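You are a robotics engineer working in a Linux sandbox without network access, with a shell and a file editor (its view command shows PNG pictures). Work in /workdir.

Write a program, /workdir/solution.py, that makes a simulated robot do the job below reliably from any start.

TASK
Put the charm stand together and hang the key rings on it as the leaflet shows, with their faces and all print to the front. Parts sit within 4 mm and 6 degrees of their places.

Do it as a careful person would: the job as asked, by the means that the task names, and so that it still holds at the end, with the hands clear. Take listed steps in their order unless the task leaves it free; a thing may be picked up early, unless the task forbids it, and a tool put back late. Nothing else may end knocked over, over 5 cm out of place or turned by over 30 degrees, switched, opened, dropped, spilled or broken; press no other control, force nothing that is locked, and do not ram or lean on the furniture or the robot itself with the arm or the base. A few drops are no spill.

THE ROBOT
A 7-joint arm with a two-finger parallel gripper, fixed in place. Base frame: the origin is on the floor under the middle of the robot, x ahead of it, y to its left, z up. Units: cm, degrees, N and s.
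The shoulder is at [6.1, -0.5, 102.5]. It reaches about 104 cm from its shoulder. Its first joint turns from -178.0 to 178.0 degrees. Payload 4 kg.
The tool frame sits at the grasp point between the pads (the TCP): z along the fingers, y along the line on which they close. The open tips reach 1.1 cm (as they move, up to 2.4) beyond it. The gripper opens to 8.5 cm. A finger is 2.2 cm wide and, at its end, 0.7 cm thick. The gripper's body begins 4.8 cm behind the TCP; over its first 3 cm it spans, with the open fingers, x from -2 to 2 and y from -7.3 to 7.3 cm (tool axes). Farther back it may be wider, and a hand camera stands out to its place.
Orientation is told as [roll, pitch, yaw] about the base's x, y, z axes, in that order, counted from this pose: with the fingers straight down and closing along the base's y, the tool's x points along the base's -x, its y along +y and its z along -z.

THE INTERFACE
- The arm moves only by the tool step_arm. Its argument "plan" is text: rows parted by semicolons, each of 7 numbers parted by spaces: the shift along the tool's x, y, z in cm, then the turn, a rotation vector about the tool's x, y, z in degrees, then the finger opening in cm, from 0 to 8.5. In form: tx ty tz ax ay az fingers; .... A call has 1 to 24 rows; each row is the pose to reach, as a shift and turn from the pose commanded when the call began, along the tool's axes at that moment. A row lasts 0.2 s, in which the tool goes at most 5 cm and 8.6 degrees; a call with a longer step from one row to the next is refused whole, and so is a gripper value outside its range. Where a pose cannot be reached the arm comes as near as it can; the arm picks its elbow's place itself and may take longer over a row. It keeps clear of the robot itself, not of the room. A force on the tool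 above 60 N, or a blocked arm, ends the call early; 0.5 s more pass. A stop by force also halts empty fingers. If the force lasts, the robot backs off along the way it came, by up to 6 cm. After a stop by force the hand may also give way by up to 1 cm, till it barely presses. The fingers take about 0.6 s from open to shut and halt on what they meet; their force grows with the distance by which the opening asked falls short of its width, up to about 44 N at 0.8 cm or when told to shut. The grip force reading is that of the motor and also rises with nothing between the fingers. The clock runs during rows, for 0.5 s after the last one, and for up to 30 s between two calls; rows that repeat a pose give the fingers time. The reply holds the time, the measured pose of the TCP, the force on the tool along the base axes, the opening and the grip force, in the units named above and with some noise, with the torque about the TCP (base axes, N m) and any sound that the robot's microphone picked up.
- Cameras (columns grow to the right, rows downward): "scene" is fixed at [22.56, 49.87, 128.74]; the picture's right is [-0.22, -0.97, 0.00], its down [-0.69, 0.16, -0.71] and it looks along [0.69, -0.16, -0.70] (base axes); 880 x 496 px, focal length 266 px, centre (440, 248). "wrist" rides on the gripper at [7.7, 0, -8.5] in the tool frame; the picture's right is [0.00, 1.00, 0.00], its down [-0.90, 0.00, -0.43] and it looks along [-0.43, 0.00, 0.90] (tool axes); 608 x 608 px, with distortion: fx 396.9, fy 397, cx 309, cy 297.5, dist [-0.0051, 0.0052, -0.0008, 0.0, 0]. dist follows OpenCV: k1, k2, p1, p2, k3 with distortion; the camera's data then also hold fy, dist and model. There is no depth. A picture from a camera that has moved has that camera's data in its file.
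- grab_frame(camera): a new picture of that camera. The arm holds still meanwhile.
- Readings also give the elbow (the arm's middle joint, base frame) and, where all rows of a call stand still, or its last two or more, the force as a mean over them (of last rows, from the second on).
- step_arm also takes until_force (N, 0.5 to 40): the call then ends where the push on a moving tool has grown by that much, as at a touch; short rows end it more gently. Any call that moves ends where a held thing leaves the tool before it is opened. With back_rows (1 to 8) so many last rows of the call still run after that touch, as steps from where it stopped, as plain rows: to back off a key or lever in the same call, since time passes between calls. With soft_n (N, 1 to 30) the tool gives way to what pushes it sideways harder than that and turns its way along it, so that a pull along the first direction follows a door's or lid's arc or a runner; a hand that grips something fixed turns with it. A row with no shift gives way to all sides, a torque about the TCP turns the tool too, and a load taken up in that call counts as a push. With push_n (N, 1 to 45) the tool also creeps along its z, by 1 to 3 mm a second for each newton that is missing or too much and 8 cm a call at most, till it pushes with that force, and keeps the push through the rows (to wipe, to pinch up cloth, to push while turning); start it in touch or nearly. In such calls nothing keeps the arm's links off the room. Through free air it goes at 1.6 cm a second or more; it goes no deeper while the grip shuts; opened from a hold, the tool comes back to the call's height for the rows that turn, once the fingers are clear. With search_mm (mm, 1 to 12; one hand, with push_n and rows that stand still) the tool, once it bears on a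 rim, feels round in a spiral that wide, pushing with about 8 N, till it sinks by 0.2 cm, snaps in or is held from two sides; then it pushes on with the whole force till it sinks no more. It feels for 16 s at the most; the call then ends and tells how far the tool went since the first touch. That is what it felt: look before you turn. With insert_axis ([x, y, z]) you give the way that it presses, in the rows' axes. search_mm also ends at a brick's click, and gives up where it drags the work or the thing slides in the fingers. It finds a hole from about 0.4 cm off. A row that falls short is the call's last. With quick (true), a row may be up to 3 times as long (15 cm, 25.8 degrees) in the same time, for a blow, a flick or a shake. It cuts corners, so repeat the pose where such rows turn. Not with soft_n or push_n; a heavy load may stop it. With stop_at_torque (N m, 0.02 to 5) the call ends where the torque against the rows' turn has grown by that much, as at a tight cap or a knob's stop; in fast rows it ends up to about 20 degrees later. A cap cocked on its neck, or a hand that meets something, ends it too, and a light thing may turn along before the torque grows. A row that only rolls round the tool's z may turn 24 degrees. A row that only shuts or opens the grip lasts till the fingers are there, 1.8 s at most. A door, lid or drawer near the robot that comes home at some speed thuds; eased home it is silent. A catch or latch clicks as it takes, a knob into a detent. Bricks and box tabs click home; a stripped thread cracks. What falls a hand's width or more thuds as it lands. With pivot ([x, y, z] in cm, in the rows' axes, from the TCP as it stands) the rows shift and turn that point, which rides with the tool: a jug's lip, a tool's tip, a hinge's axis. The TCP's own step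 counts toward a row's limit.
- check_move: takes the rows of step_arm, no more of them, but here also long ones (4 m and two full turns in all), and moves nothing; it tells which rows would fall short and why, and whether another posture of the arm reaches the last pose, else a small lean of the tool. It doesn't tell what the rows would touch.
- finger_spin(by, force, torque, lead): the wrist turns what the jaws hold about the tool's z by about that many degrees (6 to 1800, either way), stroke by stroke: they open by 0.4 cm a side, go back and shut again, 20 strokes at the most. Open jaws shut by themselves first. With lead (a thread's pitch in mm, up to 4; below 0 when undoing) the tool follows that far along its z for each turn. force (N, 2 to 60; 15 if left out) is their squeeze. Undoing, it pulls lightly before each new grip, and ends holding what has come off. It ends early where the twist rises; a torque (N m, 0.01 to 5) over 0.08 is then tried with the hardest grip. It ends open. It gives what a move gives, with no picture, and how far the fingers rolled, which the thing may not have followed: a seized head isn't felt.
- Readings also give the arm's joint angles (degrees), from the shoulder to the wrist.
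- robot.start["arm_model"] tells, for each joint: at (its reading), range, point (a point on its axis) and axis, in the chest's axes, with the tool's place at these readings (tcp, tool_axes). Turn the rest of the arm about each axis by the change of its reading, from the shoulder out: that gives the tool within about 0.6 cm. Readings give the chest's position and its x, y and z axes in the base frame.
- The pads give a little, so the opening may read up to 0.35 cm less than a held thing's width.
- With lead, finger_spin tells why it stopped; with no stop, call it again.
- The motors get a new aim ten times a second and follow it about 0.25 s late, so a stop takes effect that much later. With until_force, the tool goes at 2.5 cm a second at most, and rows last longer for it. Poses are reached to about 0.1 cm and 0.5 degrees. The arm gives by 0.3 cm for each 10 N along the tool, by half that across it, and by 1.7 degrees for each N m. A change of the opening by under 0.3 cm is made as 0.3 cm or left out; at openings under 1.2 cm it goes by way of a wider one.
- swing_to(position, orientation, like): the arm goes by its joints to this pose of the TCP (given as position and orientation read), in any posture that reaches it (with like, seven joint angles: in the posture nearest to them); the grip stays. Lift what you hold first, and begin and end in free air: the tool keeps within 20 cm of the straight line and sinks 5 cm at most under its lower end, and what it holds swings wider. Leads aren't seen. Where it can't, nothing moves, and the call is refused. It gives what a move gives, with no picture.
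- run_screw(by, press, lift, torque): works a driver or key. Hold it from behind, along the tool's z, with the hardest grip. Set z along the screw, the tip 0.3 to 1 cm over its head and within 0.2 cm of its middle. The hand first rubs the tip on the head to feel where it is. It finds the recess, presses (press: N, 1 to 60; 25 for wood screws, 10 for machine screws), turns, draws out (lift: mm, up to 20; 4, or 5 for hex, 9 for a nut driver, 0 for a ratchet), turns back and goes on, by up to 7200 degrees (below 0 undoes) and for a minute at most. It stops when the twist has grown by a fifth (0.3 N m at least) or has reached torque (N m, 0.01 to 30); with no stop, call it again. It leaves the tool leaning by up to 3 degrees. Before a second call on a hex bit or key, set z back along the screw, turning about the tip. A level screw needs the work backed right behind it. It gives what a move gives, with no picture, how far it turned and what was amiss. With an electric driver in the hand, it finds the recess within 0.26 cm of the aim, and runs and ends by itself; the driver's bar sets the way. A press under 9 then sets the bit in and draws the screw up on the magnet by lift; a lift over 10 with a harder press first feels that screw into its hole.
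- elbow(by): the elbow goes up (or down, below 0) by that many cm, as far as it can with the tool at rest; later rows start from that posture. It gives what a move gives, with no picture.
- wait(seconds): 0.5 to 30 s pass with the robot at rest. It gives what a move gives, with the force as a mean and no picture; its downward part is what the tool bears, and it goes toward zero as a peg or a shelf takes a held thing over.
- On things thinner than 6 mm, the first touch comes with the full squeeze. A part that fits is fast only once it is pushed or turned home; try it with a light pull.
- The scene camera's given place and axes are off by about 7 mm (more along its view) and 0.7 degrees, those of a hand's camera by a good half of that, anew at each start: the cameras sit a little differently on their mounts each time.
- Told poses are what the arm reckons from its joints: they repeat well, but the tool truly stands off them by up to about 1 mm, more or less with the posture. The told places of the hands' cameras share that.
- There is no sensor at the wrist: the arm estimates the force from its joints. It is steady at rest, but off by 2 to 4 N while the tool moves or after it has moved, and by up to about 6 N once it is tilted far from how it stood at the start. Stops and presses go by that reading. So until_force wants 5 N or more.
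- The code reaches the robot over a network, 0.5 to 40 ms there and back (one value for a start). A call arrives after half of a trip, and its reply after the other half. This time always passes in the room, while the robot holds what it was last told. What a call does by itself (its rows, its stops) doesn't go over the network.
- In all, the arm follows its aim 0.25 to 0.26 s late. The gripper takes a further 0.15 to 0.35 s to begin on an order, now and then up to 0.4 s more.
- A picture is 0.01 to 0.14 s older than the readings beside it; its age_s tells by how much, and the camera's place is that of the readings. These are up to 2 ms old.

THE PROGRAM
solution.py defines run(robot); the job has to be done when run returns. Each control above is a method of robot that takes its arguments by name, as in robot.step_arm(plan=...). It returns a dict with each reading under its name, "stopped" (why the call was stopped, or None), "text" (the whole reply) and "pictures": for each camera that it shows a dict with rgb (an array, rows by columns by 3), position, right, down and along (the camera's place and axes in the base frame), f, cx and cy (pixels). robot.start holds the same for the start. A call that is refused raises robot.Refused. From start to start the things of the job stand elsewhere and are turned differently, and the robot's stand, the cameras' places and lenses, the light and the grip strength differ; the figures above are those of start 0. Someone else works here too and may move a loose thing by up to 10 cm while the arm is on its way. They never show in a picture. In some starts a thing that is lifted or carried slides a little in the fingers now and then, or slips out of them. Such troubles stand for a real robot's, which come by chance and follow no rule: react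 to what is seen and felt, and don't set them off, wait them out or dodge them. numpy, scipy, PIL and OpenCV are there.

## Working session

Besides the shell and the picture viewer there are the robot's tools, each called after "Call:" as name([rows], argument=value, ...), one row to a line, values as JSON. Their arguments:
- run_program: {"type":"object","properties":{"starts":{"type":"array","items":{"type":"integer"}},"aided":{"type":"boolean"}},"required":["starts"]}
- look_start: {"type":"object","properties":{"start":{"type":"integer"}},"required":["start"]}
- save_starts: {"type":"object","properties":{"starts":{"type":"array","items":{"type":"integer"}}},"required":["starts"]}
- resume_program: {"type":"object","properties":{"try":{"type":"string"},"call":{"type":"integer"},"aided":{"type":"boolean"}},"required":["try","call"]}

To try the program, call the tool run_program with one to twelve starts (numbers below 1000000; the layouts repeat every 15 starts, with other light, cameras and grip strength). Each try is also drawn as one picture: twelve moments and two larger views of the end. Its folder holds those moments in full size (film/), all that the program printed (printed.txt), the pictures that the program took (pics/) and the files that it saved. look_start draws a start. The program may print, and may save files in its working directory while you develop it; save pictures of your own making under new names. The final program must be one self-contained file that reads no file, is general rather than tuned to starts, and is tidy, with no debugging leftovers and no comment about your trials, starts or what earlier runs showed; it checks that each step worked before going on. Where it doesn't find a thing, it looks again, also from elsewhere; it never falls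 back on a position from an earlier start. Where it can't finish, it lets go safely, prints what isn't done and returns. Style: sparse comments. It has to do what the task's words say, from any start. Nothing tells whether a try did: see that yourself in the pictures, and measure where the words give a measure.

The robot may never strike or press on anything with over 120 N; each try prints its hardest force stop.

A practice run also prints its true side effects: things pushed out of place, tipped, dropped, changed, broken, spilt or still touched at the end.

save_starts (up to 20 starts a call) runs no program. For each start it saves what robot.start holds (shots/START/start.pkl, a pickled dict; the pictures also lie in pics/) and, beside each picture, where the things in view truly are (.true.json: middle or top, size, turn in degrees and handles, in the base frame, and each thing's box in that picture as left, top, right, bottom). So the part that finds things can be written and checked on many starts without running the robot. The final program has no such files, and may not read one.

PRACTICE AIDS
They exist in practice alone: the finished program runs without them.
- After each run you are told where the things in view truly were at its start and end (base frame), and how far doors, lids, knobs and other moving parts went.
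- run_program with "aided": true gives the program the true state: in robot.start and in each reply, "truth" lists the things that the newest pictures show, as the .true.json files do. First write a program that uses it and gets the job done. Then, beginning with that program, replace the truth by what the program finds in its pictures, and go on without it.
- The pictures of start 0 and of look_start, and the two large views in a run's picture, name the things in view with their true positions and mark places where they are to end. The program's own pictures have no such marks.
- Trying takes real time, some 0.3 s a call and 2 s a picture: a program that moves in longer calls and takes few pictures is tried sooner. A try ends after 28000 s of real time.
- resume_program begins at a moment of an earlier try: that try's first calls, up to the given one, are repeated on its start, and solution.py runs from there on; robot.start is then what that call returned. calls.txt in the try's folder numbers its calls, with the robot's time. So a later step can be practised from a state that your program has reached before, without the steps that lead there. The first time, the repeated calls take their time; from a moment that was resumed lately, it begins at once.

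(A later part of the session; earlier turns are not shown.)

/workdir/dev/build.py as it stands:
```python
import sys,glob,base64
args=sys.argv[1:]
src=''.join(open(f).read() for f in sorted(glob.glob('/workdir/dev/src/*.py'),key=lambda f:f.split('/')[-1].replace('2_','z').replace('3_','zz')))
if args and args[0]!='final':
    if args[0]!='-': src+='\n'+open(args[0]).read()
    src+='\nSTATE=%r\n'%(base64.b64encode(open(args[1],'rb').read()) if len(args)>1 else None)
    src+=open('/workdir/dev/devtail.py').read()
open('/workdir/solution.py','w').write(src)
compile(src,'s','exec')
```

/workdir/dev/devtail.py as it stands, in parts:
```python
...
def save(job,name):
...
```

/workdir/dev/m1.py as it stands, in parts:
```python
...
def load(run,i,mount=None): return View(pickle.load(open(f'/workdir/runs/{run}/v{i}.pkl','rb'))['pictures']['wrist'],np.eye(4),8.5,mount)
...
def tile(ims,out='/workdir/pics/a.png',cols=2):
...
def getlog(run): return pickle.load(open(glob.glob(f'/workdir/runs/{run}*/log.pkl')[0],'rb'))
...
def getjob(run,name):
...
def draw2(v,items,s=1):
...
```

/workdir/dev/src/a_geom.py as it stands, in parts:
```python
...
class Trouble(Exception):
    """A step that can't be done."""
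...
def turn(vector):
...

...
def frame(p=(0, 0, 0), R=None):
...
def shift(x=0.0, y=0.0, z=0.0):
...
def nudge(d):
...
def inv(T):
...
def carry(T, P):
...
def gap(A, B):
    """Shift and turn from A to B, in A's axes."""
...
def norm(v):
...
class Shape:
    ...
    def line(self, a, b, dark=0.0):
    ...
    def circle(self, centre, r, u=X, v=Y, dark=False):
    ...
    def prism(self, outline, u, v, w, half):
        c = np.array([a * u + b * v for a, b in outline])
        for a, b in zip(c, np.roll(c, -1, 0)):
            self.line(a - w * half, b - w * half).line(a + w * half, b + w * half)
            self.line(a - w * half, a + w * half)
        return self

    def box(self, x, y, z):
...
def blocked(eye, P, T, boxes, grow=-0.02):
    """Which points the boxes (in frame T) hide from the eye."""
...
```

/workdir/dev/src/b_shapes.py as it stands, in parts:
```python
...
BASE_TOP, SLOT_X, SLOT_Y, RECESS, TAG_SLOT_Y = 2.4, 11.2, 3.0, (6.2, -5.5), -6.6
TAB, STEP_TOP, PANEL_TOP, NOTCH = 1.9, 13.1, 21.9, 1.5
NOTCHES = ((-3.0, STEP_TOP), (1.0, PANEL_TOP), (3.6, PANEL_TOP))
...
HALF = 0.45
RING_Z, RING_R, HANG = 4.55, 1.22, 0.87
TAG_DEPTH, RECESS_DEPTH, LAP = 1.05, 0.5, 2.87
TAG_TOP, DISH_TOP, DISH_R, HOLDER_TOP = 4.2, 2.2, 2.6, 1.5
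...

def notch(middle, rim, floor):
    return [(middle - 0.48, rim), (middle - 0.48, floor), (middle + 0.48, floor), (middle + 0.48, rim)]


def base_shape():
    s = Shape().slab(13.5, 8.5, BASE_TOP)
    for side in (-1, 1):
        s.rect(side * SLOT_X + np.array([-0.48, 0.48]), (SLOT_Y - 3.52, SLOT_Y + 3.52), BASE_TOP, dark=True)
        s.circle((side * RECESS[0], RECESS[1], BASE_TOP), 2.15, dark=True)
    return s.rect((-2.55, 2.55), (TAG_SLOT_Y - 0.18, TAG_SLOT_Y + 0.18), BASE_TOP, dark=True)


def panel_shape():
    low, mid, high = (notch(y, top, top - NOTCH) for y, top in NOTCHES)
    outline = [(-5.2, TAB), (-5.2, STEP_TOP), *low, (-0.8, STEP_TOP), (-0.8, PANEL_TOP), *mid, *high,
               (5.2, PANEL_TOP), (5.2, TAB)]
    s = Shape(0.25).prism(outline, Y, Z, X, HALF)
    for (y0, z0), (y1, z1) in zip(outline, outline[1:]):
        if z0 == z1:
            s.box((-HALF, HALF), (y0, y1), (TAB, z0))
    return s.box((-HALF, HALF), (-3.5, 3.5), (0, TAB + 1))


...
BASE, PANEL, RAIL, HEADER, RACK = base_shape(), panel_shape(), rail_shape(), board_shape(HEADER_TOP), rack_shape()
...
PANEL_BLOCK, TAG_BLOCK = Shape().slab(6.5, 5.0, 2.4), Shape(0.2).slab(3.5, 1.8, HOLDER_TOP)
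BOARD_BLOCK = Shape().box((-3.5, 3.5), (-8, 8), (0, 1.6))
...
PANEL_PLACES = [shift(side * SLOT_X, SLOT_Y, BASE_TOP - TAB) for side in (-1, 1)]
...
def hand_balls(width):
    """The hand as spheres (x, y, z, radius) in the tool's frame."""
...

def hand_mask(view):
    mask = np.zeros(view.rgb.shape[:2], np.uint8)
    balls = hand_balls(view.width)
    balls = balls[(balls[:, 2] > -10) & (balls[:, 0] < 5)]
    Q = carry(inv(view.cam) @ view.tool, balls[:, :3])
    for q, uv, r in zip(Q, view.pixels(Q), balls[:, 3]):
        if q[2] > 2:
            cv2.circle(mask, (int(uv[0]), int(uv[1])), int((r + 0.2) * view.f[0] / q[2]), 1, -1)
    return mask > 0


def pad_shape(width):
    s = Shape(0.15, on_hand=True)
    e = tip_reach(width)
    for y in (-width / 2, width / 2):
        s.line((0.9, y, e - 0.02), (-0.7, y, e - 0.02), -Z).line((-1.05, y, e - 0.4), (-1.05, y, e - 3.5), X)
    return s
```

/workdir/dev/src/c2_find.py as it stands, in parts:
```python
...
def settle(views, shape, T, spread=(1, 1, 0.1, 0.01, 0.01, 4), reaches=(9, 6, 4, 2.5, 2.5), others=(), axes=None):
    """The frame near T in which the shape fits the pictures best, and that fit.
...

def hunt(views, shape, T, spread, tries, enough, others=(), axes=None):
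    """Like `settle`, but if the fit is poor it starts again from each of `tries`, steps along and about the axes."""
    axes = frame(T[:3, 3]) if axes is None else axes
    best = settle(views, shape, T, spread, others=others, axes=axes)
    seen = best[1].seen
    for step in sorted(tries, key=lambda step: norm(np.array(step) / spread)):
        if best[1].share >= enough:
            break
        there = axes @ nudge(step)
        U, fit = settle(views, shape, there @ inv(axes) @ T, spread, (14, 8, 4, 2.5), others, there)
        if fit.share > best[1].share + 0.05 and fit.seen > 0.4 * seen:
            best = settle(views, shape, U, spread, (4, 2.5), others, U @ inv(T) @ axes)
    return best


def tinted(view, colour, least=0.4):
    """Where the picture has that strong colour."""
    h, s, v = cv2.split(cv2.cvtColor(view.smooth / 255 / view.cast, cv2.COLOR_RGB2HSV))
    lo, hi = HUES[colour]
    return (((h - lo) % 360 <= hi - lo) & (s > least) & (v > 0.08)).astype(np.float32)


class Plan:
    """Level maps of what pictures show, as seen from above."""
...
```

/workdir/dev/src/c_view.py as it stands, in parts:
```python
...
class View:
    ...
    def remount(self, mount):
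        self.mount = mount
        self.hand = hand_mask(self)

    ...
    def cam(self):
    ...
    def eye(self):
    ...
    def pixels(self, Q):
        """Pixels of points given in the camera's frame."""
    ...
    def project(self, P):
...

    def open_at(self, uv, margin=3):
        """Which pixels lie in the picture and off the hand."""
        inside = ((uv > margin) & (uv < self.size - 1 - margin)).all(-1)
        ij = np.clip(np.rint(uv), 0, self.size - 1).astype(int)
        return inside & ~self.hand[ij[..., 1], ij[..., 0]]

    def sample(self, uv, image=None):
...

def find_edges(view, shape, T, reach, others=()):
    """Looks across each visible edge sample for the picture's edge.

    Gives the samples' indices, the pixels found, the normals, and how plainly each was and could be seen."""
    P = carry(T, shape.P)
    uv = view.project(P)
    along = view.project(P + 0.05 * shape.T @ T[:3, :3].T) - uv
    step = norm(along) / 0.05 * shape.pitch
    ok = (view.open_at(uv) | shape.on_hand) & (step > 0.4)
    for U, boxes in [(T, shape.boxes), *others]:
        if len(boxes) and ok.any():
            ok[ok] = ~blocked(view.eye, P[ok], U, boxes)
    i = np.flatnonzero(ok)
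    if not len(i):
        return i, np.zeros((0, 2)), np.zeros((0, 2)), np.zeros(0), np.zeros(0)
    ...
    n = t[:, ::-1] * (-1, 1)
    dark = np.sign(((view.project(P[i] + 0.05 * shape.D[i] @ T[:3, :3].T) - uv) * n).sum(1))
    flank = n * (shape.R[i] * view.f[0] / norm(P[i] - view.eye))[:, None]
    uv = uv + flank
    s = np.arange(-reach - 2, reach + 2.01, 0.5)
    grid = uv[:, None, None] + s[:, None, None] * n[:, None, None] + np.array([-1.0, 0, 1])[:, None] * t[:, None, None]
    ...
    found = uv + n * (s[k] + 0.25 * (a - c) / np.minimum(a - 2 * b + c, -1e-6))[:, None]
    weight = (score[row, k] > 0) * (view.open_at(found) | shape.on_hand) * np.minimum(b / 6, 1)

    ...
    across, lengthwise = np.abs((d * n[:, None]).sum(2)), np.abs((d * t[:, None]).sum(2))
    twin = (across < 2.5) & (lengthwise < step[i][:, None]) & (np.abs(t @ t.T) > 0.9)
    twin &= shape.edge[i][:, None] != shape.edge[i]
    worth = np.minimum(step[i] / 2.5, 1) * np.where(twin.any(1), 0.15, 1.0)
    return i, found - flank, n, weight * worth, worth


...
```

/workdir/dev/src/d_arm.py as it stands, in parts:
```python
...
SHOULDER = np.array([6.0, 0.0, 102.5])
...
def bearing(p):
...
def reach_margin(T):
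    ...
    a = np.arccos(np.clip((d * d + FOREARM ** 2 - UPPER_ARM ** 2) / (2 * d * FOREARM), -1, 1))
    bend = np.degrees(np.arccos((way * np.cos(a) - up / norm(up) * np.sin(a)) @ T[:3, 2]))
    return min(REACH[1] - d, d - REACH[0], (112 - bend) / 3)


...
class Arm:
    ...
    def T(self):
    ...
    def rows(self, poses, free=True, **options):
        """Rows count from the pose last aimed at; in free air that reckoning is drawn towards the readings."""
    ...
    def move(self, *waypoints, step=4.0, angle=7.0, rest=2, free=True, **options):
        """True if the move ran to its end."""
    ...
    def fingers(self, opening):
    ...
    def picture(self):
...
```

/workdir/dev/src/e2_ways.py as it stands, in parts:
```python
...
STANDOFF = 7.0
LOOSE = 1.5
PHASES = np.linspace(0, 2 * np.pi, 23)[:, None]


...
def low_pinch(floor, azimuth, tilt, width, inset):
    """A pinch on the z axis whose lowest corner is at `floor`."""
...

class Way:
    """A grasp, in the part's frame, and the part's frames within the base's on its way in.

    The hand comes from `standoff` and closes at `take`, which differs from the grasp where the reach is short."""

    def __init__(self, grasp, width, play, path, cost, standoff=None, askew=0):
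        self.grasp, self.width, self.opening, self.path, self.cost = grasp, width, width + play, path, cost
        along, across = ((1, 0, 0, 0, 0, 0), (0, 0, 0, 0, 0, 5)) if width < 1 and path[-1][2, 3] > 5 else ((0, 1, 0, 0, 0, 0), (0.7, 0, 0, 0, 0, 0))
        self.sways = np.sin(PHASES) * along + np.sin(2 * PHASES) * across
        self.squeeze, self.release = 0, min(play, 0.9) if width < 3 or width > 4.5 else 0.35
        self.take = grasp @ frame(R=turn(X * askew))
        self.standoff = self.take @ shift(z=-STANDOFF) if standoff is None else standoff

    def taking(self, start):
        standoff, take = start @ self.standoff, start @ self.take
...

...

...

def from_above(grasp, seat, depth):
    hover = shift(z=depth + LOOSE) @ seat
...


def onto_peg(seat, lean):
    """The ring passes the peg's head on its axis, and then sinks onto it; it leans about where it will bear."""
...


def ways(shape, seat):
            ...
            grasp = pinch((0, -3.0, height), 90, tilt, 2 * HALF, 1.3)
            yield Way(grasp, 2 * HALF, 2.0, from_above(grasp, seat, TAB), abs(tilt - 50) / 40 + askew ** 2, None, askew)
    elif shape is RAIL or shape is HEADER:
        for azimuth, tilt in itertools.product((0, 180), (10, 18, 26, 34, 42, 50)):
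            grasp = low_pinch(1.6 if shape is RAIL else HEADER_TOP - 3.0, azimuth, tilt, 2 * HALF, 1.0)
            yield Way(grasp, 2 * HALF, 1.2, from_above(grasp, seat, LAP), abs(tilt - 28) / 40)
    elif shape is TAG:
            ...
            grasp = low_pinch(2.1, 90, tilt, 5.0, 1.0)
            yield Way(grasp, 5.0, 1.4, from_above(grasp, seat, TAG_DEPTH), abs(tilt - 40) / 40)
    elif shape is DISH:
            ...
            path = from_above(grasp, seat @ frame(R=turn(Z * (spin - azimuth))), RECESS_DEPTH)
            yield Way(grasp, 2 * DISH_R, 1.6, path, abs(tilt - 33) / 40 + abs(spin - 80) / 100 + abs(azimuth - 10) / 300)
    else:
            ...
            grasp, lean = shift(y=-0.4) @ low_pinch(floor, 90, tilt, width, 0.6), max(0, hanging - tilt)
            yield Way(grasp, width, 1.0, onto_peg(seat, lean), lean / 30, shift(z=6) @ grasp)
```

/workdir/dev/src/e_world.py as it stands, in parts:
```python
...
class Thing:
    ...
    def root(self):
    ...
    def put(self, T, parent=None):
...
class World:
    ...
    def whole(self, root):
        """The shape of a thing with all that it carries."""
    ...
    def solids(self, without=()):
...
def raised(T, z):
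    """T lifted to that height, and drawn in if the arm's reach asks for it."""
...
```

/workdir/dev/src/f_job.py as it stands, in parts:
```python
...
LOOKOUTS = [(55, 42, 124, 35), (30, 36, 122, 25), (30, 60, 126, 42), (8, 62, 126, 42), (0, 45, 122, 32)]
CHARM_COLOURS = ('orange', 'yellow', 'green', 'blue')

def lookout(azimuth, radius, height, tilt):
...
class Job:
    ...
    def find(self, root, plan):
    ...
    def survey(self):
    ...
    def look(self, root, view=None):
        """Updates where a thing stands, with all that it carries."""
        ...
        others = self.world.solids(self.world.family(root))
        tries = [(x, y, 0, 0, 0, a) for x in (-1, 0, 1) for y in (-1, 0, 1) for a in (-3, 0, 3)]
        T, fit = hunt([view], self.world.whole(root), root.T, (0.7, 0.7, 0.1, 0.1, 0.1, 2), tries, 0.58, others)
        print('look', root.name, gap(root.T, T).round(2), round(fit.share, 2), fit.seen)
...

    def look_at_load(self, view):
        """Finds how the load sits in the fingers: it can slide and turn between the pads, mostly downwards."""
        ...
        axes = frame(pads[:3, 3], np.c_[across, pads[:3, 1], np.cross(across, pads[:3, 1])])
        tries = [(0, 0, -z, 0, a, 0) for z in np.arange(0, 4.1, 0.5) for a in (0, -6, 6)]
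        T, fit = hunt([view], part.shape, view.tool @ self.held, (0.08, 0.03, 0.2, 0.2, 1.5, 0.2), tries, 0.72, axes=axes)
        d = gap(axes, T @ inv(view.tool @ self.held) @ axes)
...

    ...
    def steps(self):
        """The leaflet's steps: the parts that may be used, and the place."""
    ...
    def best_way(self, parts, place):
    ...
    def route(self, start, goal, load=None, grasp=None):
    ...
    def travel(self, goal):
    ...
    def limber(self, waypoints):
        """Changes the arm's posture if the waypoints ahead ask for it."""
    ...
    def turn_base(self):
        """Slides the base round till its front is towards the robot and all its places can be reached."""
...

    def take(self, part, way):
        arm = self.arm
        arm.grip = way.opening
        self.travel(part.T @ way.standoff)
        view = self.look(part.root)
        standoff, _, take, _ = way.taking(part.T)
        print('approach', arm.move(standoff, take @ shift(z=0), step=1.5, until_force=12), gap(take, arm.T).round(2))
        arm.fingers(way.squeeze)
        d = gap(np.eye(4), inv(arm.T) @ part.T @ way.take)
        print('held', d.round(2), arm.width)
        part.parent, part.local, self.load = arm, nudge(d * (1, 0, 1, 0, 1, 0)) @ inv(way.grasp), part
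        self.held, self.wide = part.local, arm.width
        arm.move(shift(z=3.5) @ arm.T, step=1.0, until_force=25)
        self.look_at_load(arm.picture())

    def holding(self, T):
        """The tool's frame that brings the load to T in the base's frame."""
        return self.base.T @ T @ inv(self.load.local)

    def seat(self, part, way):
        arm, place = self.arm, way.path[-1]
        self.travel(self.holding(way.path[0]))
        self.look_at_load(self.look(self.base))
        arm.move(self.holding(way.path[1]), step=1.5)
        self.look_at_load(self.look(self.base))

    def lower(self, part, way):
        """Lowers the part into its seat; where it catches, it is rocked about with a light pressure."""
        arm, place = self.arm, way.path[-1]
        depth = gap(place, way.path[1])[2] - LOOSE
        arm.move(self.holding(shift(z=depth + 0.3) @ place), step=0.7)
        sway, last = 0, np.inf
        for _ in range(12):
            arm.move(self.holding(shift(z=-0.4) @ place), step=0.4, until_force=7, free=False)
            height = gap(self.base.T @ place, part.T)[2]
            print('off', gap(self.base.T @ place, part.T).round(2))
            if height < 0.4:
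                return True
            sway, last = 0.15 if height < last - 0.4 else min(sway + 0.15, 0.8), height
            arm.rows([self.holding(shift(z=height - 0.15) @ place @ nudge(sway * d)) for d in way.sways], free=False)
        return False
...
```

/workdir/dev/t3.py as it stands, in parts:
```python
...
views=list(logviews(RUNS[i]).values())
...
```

```bash
cd /workdir; python3 - <<'E'
p='/workdir/dev/src/b_shapes.py'; s=open(p).read()
s=s.replace("TAB, STEP_TOP, PANEL_TOP, NOTCH = 1.9, 13.1, 21.9, 1.5","TAB, STEP_TOP, PANEL_TOP, NOTCH = 1.9, 13.1, 21.9, 1.43")
s=s.replace("TAG_DEPTH, RECESS_DEPTH, LAP = 1.05, 0.5, 2.87","TAG_DEPTH, RECESS_DEPTH, LAP = 1.0, 0.5, 2 * NOTCH")
a=s.index("def hand_mask"); b=s.index("def pad_shape")
s=s[:a]+'''def hand_depth(view):
    """For each pixel, how far off the hand is there."""
    depth = np.full(view.rgb.shape[:2], 1e4, np.float32)
    balls = hand_balls(view.width)
    balls = balls[(balls[:, 2] > -10) & (balls[:, 0] < 5)]
    Q = carry(inv(view.cam) @ view.tool, balls[:, :3])
    for q, uv, r in sorted(zip(Q, view.pixels(Q), balls[:, 3]), key=lambda ball: ball[2] - ball[0][2]):
        if q[2] > 2:
            cv2.circle(depth, (int(uv[0]), int(uv[1])), int((r + 0.2) * view.f[0] / q[2]), q[2] - r - 0.5, -1)
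    return depth


'''+s[b:]
open(p,'w').write(s)
p='/workdir/dev/src/c_view.py'; s=open(p).read()
s=s.replace("hand_mask(self)","hand_depth(self)")
s=s.replace('''    def open_at(self, uv, margin=3):
        """Which pixels lie in the picture and off the hand."""
        inside = ((uv > margin) & (uv < self.size - 1 - margin)).all(-1)
        ij = np.clip(np.rint(uv), 0, self.size - 1).astype(int)
        return inside & ~self.hand[ij[..., 1], ij[..., 0]]''','''    def open_at(self, uv, depth=1e3):
        """Which pixels lie in the picture and, at that depth, are not behind the hand."""
        inside = ((uv > 3) & (uv < self.size - 4)).all(-1)
        ij = np.clip(np.rint(uv), 0, self.size - 1).astype(int)
        return inside & (self.hand[ij[..., 1], ij[..., 0]] > depth)''')
s=s.replace('''    ok = (view.open_at(uv) | shape.on_hand) & (step > 0.4)''','''    depth = (P - view.eye) @ view.cam[:3, 2]
    ok = (view.open_at(uv, depth) | shape.on_hand) & (step > 0.4) & (depth > 1)''')
s=s.replace("(view.open_at(found) | shape.on_hand)","(view.open_at(found, depth[i]) | shape.on_hand)")
s=s.replace("shape.R[i] * view.f[0] / norm(P[i] - view.eye)","shape.R[i] * view.f[0] / depth[i]")
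open(p,'w').write(s)
p='/workdir/dev/src/d_arm.py'; s=open(p).read()
s=s.replace("np.arccos((way * np.cos(a) - up / norm(up) * np.sin(a)) @ T[:3, 2]))","np.arccos(np.clip((way * np.cos(a) - up / norm(up) * np.sin(a)) @ T[:3, 2], -1, 1)))")
open(p,'w').write(s)
E
cat > dev/t27.py <<'E'
exec(open('/workdir/dev/m1.py').read())
way=next(ways(PANEL,PANEL_PLACES[0])); ims=[]
for run in ['019_start0','019_start2','019_start3','019_start5','019_start6','016']:
    j,V=getjob(run,'s0' if run!='016' else 'hover'); L=getlog(run); K=sorted(V)
    ks=[k for k in K if .8<V[k].width<1][:6]
    s=run[-2:]
    for k in ks[::2]:
        v=V[k]; j.load=j.panels[0]; j.held=inv(way.grasp); j.wide=j.arm.width=.9; out=[]
        print=lambda *a: out.append(a)
        try: j.look_at_load(v)
        except Trouble: pass
        del print
        s+=f' | {out[0][1][[0,2,4]]} {out[0][2]}'
        if run[-1] in '06' and k==ks[2]: ims.append(draw2(v,[(PANEL,v.tool@j.load.local)],2)[400:1000,480:780])
    print(s)
tile(ims,cols=3)
E
python3 dev/t27.py
```

```text
t0 | [-0.02  0.09  0.02] 0.89 | [-0.02  0.09  0.08] 0.89 | [ 0.04  0.02 -0.05] 0.87
t2 | [ 0.02  0.   -0.67] 0.79 | [ 0.08  0.04 -0.32] 0.81 | [-0.01 -0.08 -0.29] 0.78
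t3 | [ 0.05 -0.07 -0.35] 0.9 | [ 0.02 -0.12 -2.16] 0.84 | [ 0.03 -0.08 -0.44] 0.82
t5 | [-0.   -0.02 -0.01] 0.82 | [0.03 0.02 0.25] 0.86 | [-0.11 -1.1  -8.39] 0.84
t6 | [-0.04 -0.33  0.59] 0.73 | [-0.02 -0.95  1.16] 0.78 | [-0.04  0.01  0.04] 0.84
16 | [-0.08 -3.34 -1.34] 0.98 | [-0.03 -2.92 -3.64] 0.82 | [ 0.05  0.05 -0.27] 0.91
```

View /workdir/pics/a.png

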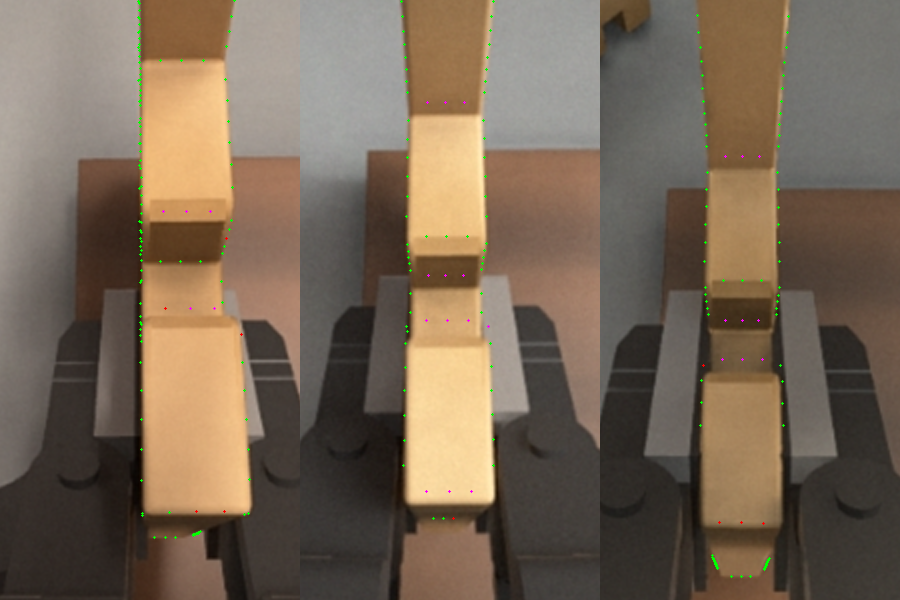

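```bash
cd /workdir; python3 - <<'E'
p='/workdir/dev/src/b_shapes.py'; s=open(p).read()
a=s.index("def notch("); b=s.index("def base_shape")
s=s[:a]+'''def notch(middle, rim, floor):
    side = [(0.65, rim), (0.48, rim + 0.17 * np.sign(floor - rim)), (0.48, floor)]
    return [(middle - d, z) for d, z in side] + [(middle + d, z) for d, z in side[::-1]]


'''+s[b:]
s=s.replace('''        if z0 == z1:
            s.box((-HALF, HALF), (y0, y1), (TAB, z0))''','''        if y0 != y1:
            s.box((-HALF, HALF), (y0, y1), (TAB, min(z0, z1)))''')
s=s.replace('''        if z0 == z1:
            s.box((x0, x1), (-HALF, HALF), (z0, top))''','''        if x0 != x1:
            s.box((x0, x1), (-HALF, HALF), (max(z0, z1), top))''')
open(p,'w').write(s)
p='/workdir/dev/src/a_geom.py'; s=open(p).read()
s=s.replace('''            self.line(a - w * half, b - w * half).line(a + w * half, b + w * half)
            self.line(a - w * half, a + w * half)''','''            self.line(a - w * half, a + w * half)
            if norm(b - a) > 0.28:
                self.line(a - w * half, b - w * half).line(a + w * half, b + w * half)''')
open(p,'w').write(s)

p='/workdir/dev/src/c_view.py'; s=open(p).read()
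a=s.index("def find_edges"); b=s.index("    s = np.arange(-reach")
s=s[:a]+'''def in_sight(view, shape, T, others):
    """The visible edge samples: indices, pixels, directions, spacings, and the steps to a wire's side."""
    P = carry(T, shape.P)
    uv = view.project(P)
    along = view.project(P + 0.05 * shape.T @ T[:3, :3].T) - uv
    step = norm(along) / 0.05 * shape.pitch
    depth = (P - view.eye) @ view.cam[:3, 2]
    ok = (view.open_at(uv, depth) | shape.on_hand) & (step > 0.4) & (depth > 1)
    for U, boxes in [(T, shape.boxes), *others]:
        if len(boxes) and ok.any():
            ok[ok] = ~blocked(view.eye, P[ok], U, boxes)
    t = along[ok] / norm(along[ok])[:, None]
    return np.flatnonzero(ok), uv[ok], t, step[ok], depth[ok]


def sweep(view, shape, T, moves, others=()):
    """How well the shape lies on the picture's edges after each of the moves, from 0 to 1."""
    i, _, t, step, depth = in_sight(view, shape, T, others)
    if not len(i):
        return np.zeros(len(moves))
    n = t[:, ::-1] * (-1, 1)
    uv = view.project(np.einsum('mab,nb->mna', moves[:, :3, :3], carry(T, shape.P[i])) + moves[:, None, :3, 3])
    uv += n * (shape.R[i] * view.f[0] / depth)[:, None]
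    a, b = (np.log(view.sample(uv + 2 * side * n) + 20) for side in (-1, 1))
    contrast = np.abs(a - b).max(2) * view.open_at(uv, depth)
    weight = np.minimum(step / 2.5, 1) / np.maximum(np.bincount(shape.edge[i])[shape.edge[i]], 3) ** 0.75
    return (contrast / (contrast + 0.12)) @ weight / weight.sum()


def find_edges(view, shape, T, reach, others=()):
    """Looks across each visible edge sample for the picture's edge.

    Gives the samples' indices, the pixels found, the normals, and how plainly each was and could be seen."""
    i, uv, t, step, depth = in_sight(view, shape, T, others)
    if not len(i):
        return i, np.zeros((0, 2)), np.zeros((0, 2)), np.zeros(0), np.zeros(0)
    n = t[:, ::-1] * (-1, 1)
    dark = np.sign(((view.project(carry(T, shape.P[i] + 0.05 * shape.D[i])) - uv) * n).sum(1))
    flank = n * (shape.R[i] * view.f[0] / depth)[:, None]
    uv = uv + flank
'''+s[b:]
s=s.replace("view.open_at(found, depth[i])","view.open_at(found, depth)").replace("(lengthwise < step[i][:, None])","(lengthwise < step[:, None])").replace("worth = np.minimum(step[i] / 2.5, 1)","worth = np.minimum(step / 2.5, 1)")
s=s.replace("indices, pixels, directions, spacings, and the steps to a wire's side","their indices, pixels, directions, spacings in pixels and depths")
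open(p,'w').write(s)

p='/workdir/dev/src/c2_find.py'; s=open(p).read()
a=s.index("def hunt("); b=s.index("def tinted")
s=s[:a]+'''def steps_grid(**spans):
    """All steps with these shifts (x, y, z) and turns (a, b, c)."""
    return np.array(list(itertools.product(*[spans.get(name, [0.0]) for name in 'xyzabc'])))


def hunt(view, shape, T, spread, steps, others=(), axes=None, enough=1.0):
    """Like `settle`, but also from the most promising of the steps along and about the axes."""
    axes = frame(T[:3, 3]) if axes is None else axes
    best = settle([view], shape, T, spread, (6, 4, 2.5, 2.5), others, axes)
    if best[1].share >= enough:
        return best
    moves = np.tile(np.eye(4), (len(steps), 1, 1))
    moves[:, :3, :3], moves[:, :3, 3] = Rotation.from_rotvec(steps[:, 3:], degrees=True).as_matrix(), steps[:, :3]
    moves = axes @ moves @ inv(axes)
    score = np.concatenate([sweep(view, shape, T, part, others) for part in np.array_split(moves, len(moves) // 800 + 1)])
    least, seen = best[1].share + 0.06, best[1].seen
    for _ in range(6):
        k = score.argmax()
        score[norm((steps - steps[k]) / (0.25, 0.25, 0.25, 2, 2, 2)) < 1] = 0
        U, fit = settle([view], shape, moves[k] @ T, spread, (4, 2.5, 2.5), others, moves[k] @ axes)
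        if fit.share > least and fit.seen > 0.4 * seen:
            best, least = (U, fit), fit.share
    return best


'''+s[b:]
open(p,'w').write(s)
p='/workdir/dev/src/f_job.py'; s=open(p).read()
s=s.replace('''        tries = [(x, y, 0, 0, 0, a) for x in (-1, 0, 1) for y in (-1, 0, 1) for a in (-3, 0, 3)]
        T, fit = hunt([view], self.world.whole(root), root.T, (0.7, 0.7, 0.1, 0.1, 0.1, 2), tries, 0.58, others)''','''        T, fit = hunt(view, self.world.whole(root), root.T, (0.7, 0.7, 0.1, 0.1, 0.1, 2), NUDGES, others, enough=0.58)''')
s=s.replace('''        tries = [(0, 0, -z, 0, a, 0) for z in np.arange(0, 4.1, 0.5) for a in (0, -6, 6)]
        T, fit = hunt([view], part.shape, view.tool @ self.held, (0.08, 0.03, 0.2, 0.2, 1.5, 0.2), tries, 0.72, axes=axes)''','''        T, fit = hunt(view, part.shape, view.tool @ self.held, (0.08, 0.03, 0.2, 0.2, 1.5, 0.2), SLIPS, axes=axes)''')
s=s.replace('''CHARM_COLOURS =''','''NUDGES = steps_grid(x=np.arange(-1.5, 1.6, 0.25), y=np.arange(-1.5, 1.6, 0.25), c=np.arange(-4, 4.1))
SLIPS = steps_grid(x=(-0.1, 0, 0.1), z=np.arange(-4, 0.6, 0.1), b=np.arange(-10, 10.1))
CHARM_COLOURS =''')
open(p,'w').write(s)
E
sed -i 's/run\[-1\] in .06. and k==ks\[2\]/run[-1] in "06" and k in (ks[0],ks[2])/; s/cols=3/cols=6/' dev/t27.py; time python3 dev/t27.py
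```

```text
t0 | [-0.03 -0.02 -0.02] 0.93 | [-0.02  0.03  0.07] 0.99 | [ 0.04 -0.05 -0.02] 0.91
t2 | [ 0.1   0.16 -0.32] 0.98 | [ 0.06 -0.01 -0.13] 0.89 | [ 0.02 -0.17 -0.23] 0.88
t3 | [ 0.04 -0.1  -0.5 ] 0.96 | [ 0.03 -0.18 -2.09] 0.96 | [ 0.03 -0.1  -0.42] 0.98
t5 | [ 0.12 -0.03 -0.46] 0.97 | [ 0.07 -0.01  0.04] 0.94 | [  0.07  -1.04 -10.21] 1.0
t6 | [ 0.14 -1.35 -0.34] 0.94 | [ 0.17 -1.14  0.07] 0.97 | [-0.04 -0.03  0.06] 0.91
16 | [-0.08 -3.38 -1.35] 0.98 | [-0.02 -3.33 -3.58] 1.0 | [ 0.04  0.08 -0.24] 0.92
real	0m5.080s
user	0m4.350s
sys	0m0.911s
```

View /workdir/pics/a.png

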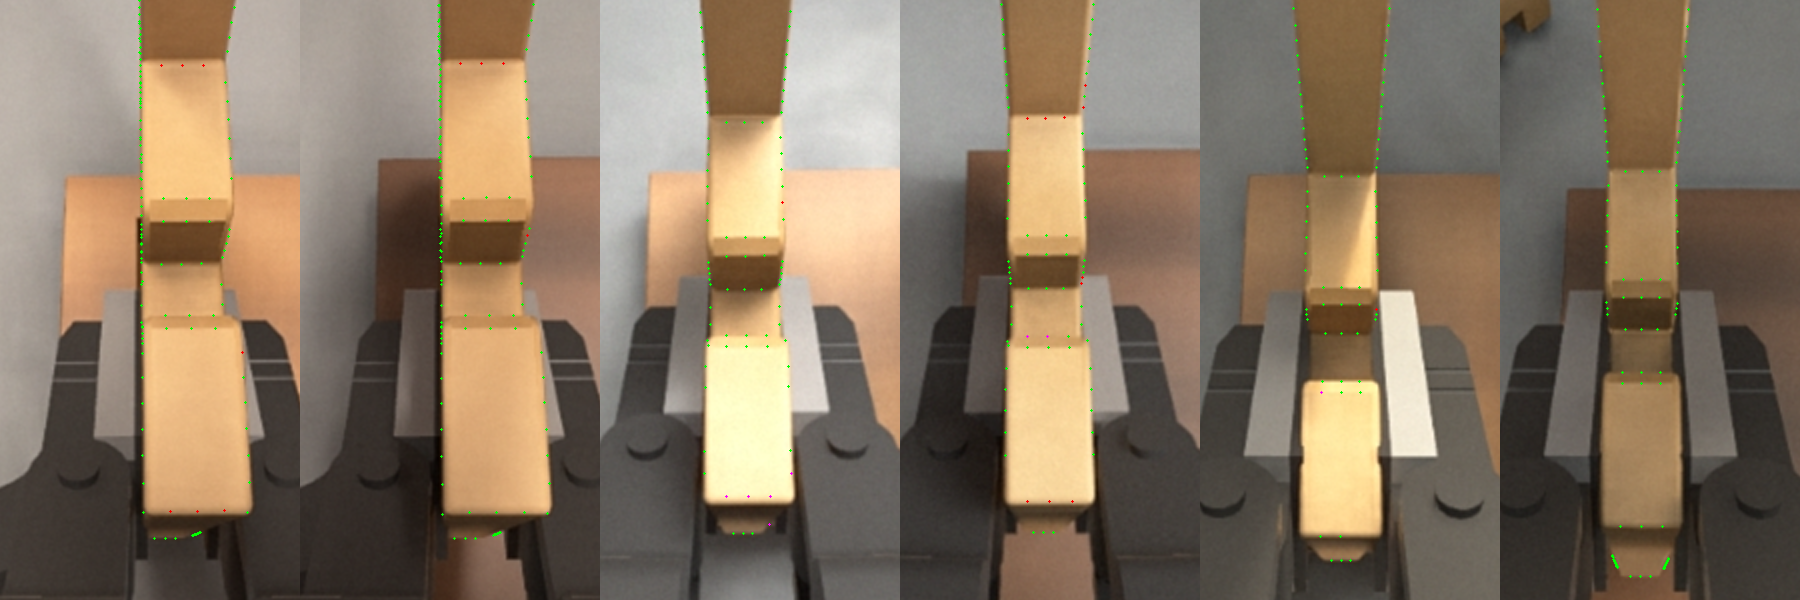

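```bash
cd /workdir
python3 - <<'E'
p='/workdir/dev/src/e2_ways.py'; s=open(p).read()
a=s.index("class Way:"); b=s.index("    def taking(")
s=s[:a]+'''class Way:
    """A grasp, in the part's frame, and the part's frames within the base's on its way in.

    The hand comes from `standoff` and closes at `take`, which differs from the grasp where the reach is short.
    Where the part catches, it is rocked by the `sways`."""

    def __init__(self, grasp, width, play, path, cost, sways=(), standoff=None, askew=0):
        self.grasp, self.width, self.opening, self.path, self.cost = grasp, width, width + play, path, cost
        self.sways, self.release = sways, width + (0.9 if len(sways) else 0.35)
        self.take = grasp @ frame(R=turn(X * askew))
        self.standoff = self.take @ shift(z=-STANDOFF) if standoff is None else standoff

'''+s[b:]
a=s.index("def from_above"); b=s.index("def onto_peg")
s=s[:a]+'''def figure_eight(along, across, rounds):
    """Rockings of growing width."""
    phase = np.linspace(0, 2 * np.pi, 23)[:, None]
    return [width * (np.sin(phase) * along + np.sin(2 * phase) * across) for width in 0.17 * np.arange(1, rounds + 1)]


PANEL_SWAYS = figure_eight((1, 0, 0, 0, 0, 0), (0, 0.3, 0, 0, 0, 0), 2)
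BOARD_SWAYS = figure_eight((1, 0, 0, 0, 0, 0), (0, 0, 0, 0, 0, 4), 6)
SMALL_SWAYS = figure_eight((0, 1, 0, 0, 0, 0), (0.7, 0, 0, 0, 0, 0), 3)


def from_above(grasp, seat, depth):
    hover = shift(z=depth + LOOSE) @ seat
    return [hover @ frame(-4 * grasp[:3, 2]), hover, shift(z=depth + 0.3) @ seat, seat]


def heel_first(grasp, seat):
    """The tab's far corner dips into the slot and slides to its end; then the panel comes upright."""
    steps = [(-0.4, TAB + 0.3, 6), (-0.4, TAB - 0.45, 6), (0.12, TAB - 0.45, 6), (0.06, TAB - 0.55, 0)]
    tipped = [seat @ frame((0, 3.5 + y, z), turn(X * -tip)) @ shift(y=-3.5) for y, z, tip in steps]
    return from_above(grasp, seat, TAB)[:2] + tipped + [seat]


'''+s[b:]
s=s.replace("from_above(grasp, seat, TAB), abs(tilt - 50) / 40 + askew ** 2, None, askew)","heel_first(grasp, seat), abs(tilt - 50) / 40 + askew ** 2, PANEL_SWAYS, None, askew)")
s=s.replace("abs(tilt - 28) / 40)","abs(tilt - 28) / 40, BOARD_SWAYS)").replace("abs(tilt - 40) / 40)","abs(tilt - 40) / 40, SMALL_SWAYS)").replace("abs(azimuth - 10) / 300)","abs(azimuth - 10) / 300, SMALL_SWAYS)")
s=s.replace("lean / 30, shift(z=6) @ grasp)","lean / 30, (), shift(z=6) @ grasp)").replace("PHASES = np.linspace(0, 2 * np.pi, 23)[:, None]\n","")
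s=s.replace("low_pinch(1.6 if shape is RAIL","low_pinch(1.35 if shape is RAIL")
open(p,'w').write(s)

p='/workdir/dev/src/f_job.py'; s=open(p).read()
a=s.index("    def take(self")
s=s[:a]+'''    def take(self, part, way):
        arm = self.arm
        arm.grip = way.opening
        planned = part.T
        self.travel(part.T @ way.standoff)
        self.look(part.root)
        if norm(gap(planned, part.T)[:3]) > 1:
            raise Trouble('the %s has moved' % part.name)
        standoff, _, take, _ = way.taking(part.T)
        reached = arm.move(standoff, take, step=1.5, until_force=12)
        if reached:
            arm.fingers(0)
        if not reached or abs(arm.width - way.width) > 0.45:
            arm.fingers(way.opening)
            arm.move(standoff, step=1.5)
            raise Trouble('the %s was not gripped' % part.name)
        d = gap(np.eye(4), inv(arm.T) @ part.T @ way.take)
        print('held', d.round(2), arm.width)
        self.home = part.parent, part.local
        part.parent, part.local, self.load = arm, nudge(d * (1, 0, 1, 0, 1, 0)) @ inv(way.grasp), part
        self.held, self.wide, grasp = part.local, arm.width, part.local
        arm.move(shift(z=3.5) @ arm.T, step=1.0, until_force=25)
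        self.look_at_load(arm.picture())
        if norm(gap(grasp, part.local)[:3]) > 1.5:
            print('! put back')
            arm.move(take @ inv(way.take) @ shift(z=-0.3) @ inv(part.local), step=0.5, until_force=7, free=False)
            arm.fingers(way.opening)
            part.parent, part.local, self.load = *self.home, None
            arm.move(arm.T @ shift(z=-STANDOFF), step=1.5)
            raise Trouble('the %s slid in the fingers' % part.name)

    def holding(self, T):
        """The tool's frame that brings the load to T in the base's frame."""
        return self.base.T @ T @ inv(self.load.local)

    def sight(self):
        self.look_at_load(self.look(self.base))

    def lower(self, part, way):
        """Lowers the part into its seat; where it catches, it is rocked about under a light pressure."""
        arm, place = self.arm, way.path[-1]
        arm.move(self.holding(way.path[2]), step=0.7, until_force=8)
        for T in way.path[3:-1] + [shift(z=-0.4) @ place]:
            sways, last = way.sways, np.inf
            while not arm.move(self.holding(T), step=0.4, angle=2, until_force=7, free=False):
                height = gap(self.base.T @ T, part.T)[2]
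                print('off', gap(self.base.T @ place, part.T).round(2))
                if gap(self.base.T @ place, part.T)[2] < 0.35:
                    return True
                sways, last = way.sways if height < last - 0.4 else sways[1:], height
                if not sways:
                    return False
                arm.rows([self.holding(shift(z=height - 0.15) @ T @ nudge(d)) for d in sways[0]], free=False)
        print('off free', gap(self.base.T @ place, part.T).round(2))
        return True

    def hang(self, part, way):
        return all(self.arm.move(self.holding(T), step=0.8, until_force=8) for T in way.path[2:])

    def fit(self, part, way):
        arm = self.arm
        self.travel(self.holding(way.path[0]))
        self.sight()
        for _ in range(4):
            arm.move(self.holding(way.path[1]), step=1.0)
            self.sight()
            if (self.hang if part in self.charms else self.lower)(part, way):
                return
            print('! again')
        raise Trouble('the %s does not go in' % part.name)

    def release(self, part, way):
        arm, place = self.arm, way.path[-1]
        arm.fingers(way.release)
        part.parent, part.local, self.load = self.base, place, None
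        arm.move(arm.T @ shift(z=-STANDOFF), step=1.5)
        view = self.look(self.base)
        T, fit = settle([view], part.shape, part.T, (0.3, 0.3, 0.1, 2, 2, 5), others=self.world.solids([part]))
        print('placed', gap(part.T, T).round(2), round(fit.share, 2), fit.seen)

    def do(self, parts, place):
        for _ in range(4):
            try:
                merit, part, way = self.best_way(parts, place)
                print('STEP', part.name, round(merit, 2), 'tilt', round(np.degrees(np.arccos(-way.grasp[2, 2]))))
                taking, setting = way.taking(part.T), way.setting(self.base.T)
                self.limber([*taking, *self.route(taking[-1], setting[0], part, way.grasp), *setting])
                self.take(part, way)
                self.fit(part, way)
                self.release(part, way)
                return
            except Trouble as trouble:
                print('TROUBLE', trouble)
                if self.load is not None and (str(trouble) == 'dropped' or self.arm.width < self.wide - 0.5):
                    lost, self.load = self.load, None
                    print('! DROP', lost.name, lost.T[:3, 3].round(1))
                    lost.put(lost.T)
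                    self.arm.fingers(8.5)
                    self.arm.move(raised(self.arm.T, self.arm.T[2, 3] + 10))
                    self.search(lost)
                    save(self, 'drop')
                    if lost not in self.dishes or lost.local is None:
                        lost.parent, lost.local = self.base, place
                        if lost in self.panels + self.boards:
                            raise
                        return
                elif self.load is not None:
                    raise
                elif str(trouble).startswith('lost'):
                    self.search(part.root)
        raise Trouble('gave up')

    def search(self, root):
        """Looks for a thing round where it last was."""
        p, root.local, views = root.T[:3, 3], None, []
        self.arm.grip = 8.5
        radius = norm(p[:2] - SHOULDER[:2])
        for side, back in ((0, 14), (-14, 22), (14, 22)):
            self.travel(raised(lookout(bearing(p) + side, min(radius - back, 62), 112, 38 + max(0, radius - 76)), 0))
            views.append(self.arm.picture())
        if root in self.dishes or root.shape in (BASE, RACK, TAG_BLOCK, PANEL_BLOCK, BOARD_BLOCK):
            root.local = self.find(root, Plan(views, p, 32))
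        print('! search', root.name, None if root.local is None else root.T[:3, 3].round(1))
'''
open(p,'w').write(s)
E
cat > dev/x7.py <<'E'
def run(robot):
    j=Job(robot); j.survey(); j.turn_base()
    try:
        for k,(parts,place) in enumerate(j.steps()):
            save(j,f's{k}'); j.do(parts,place)
    except Trouble as e:
        print('TROUBLE end',e); save(j,'trouble'); robot.grab_frame(camera='scene')
E
python3 dev/build.py dev/x7.py
```

```text
(no output)
```

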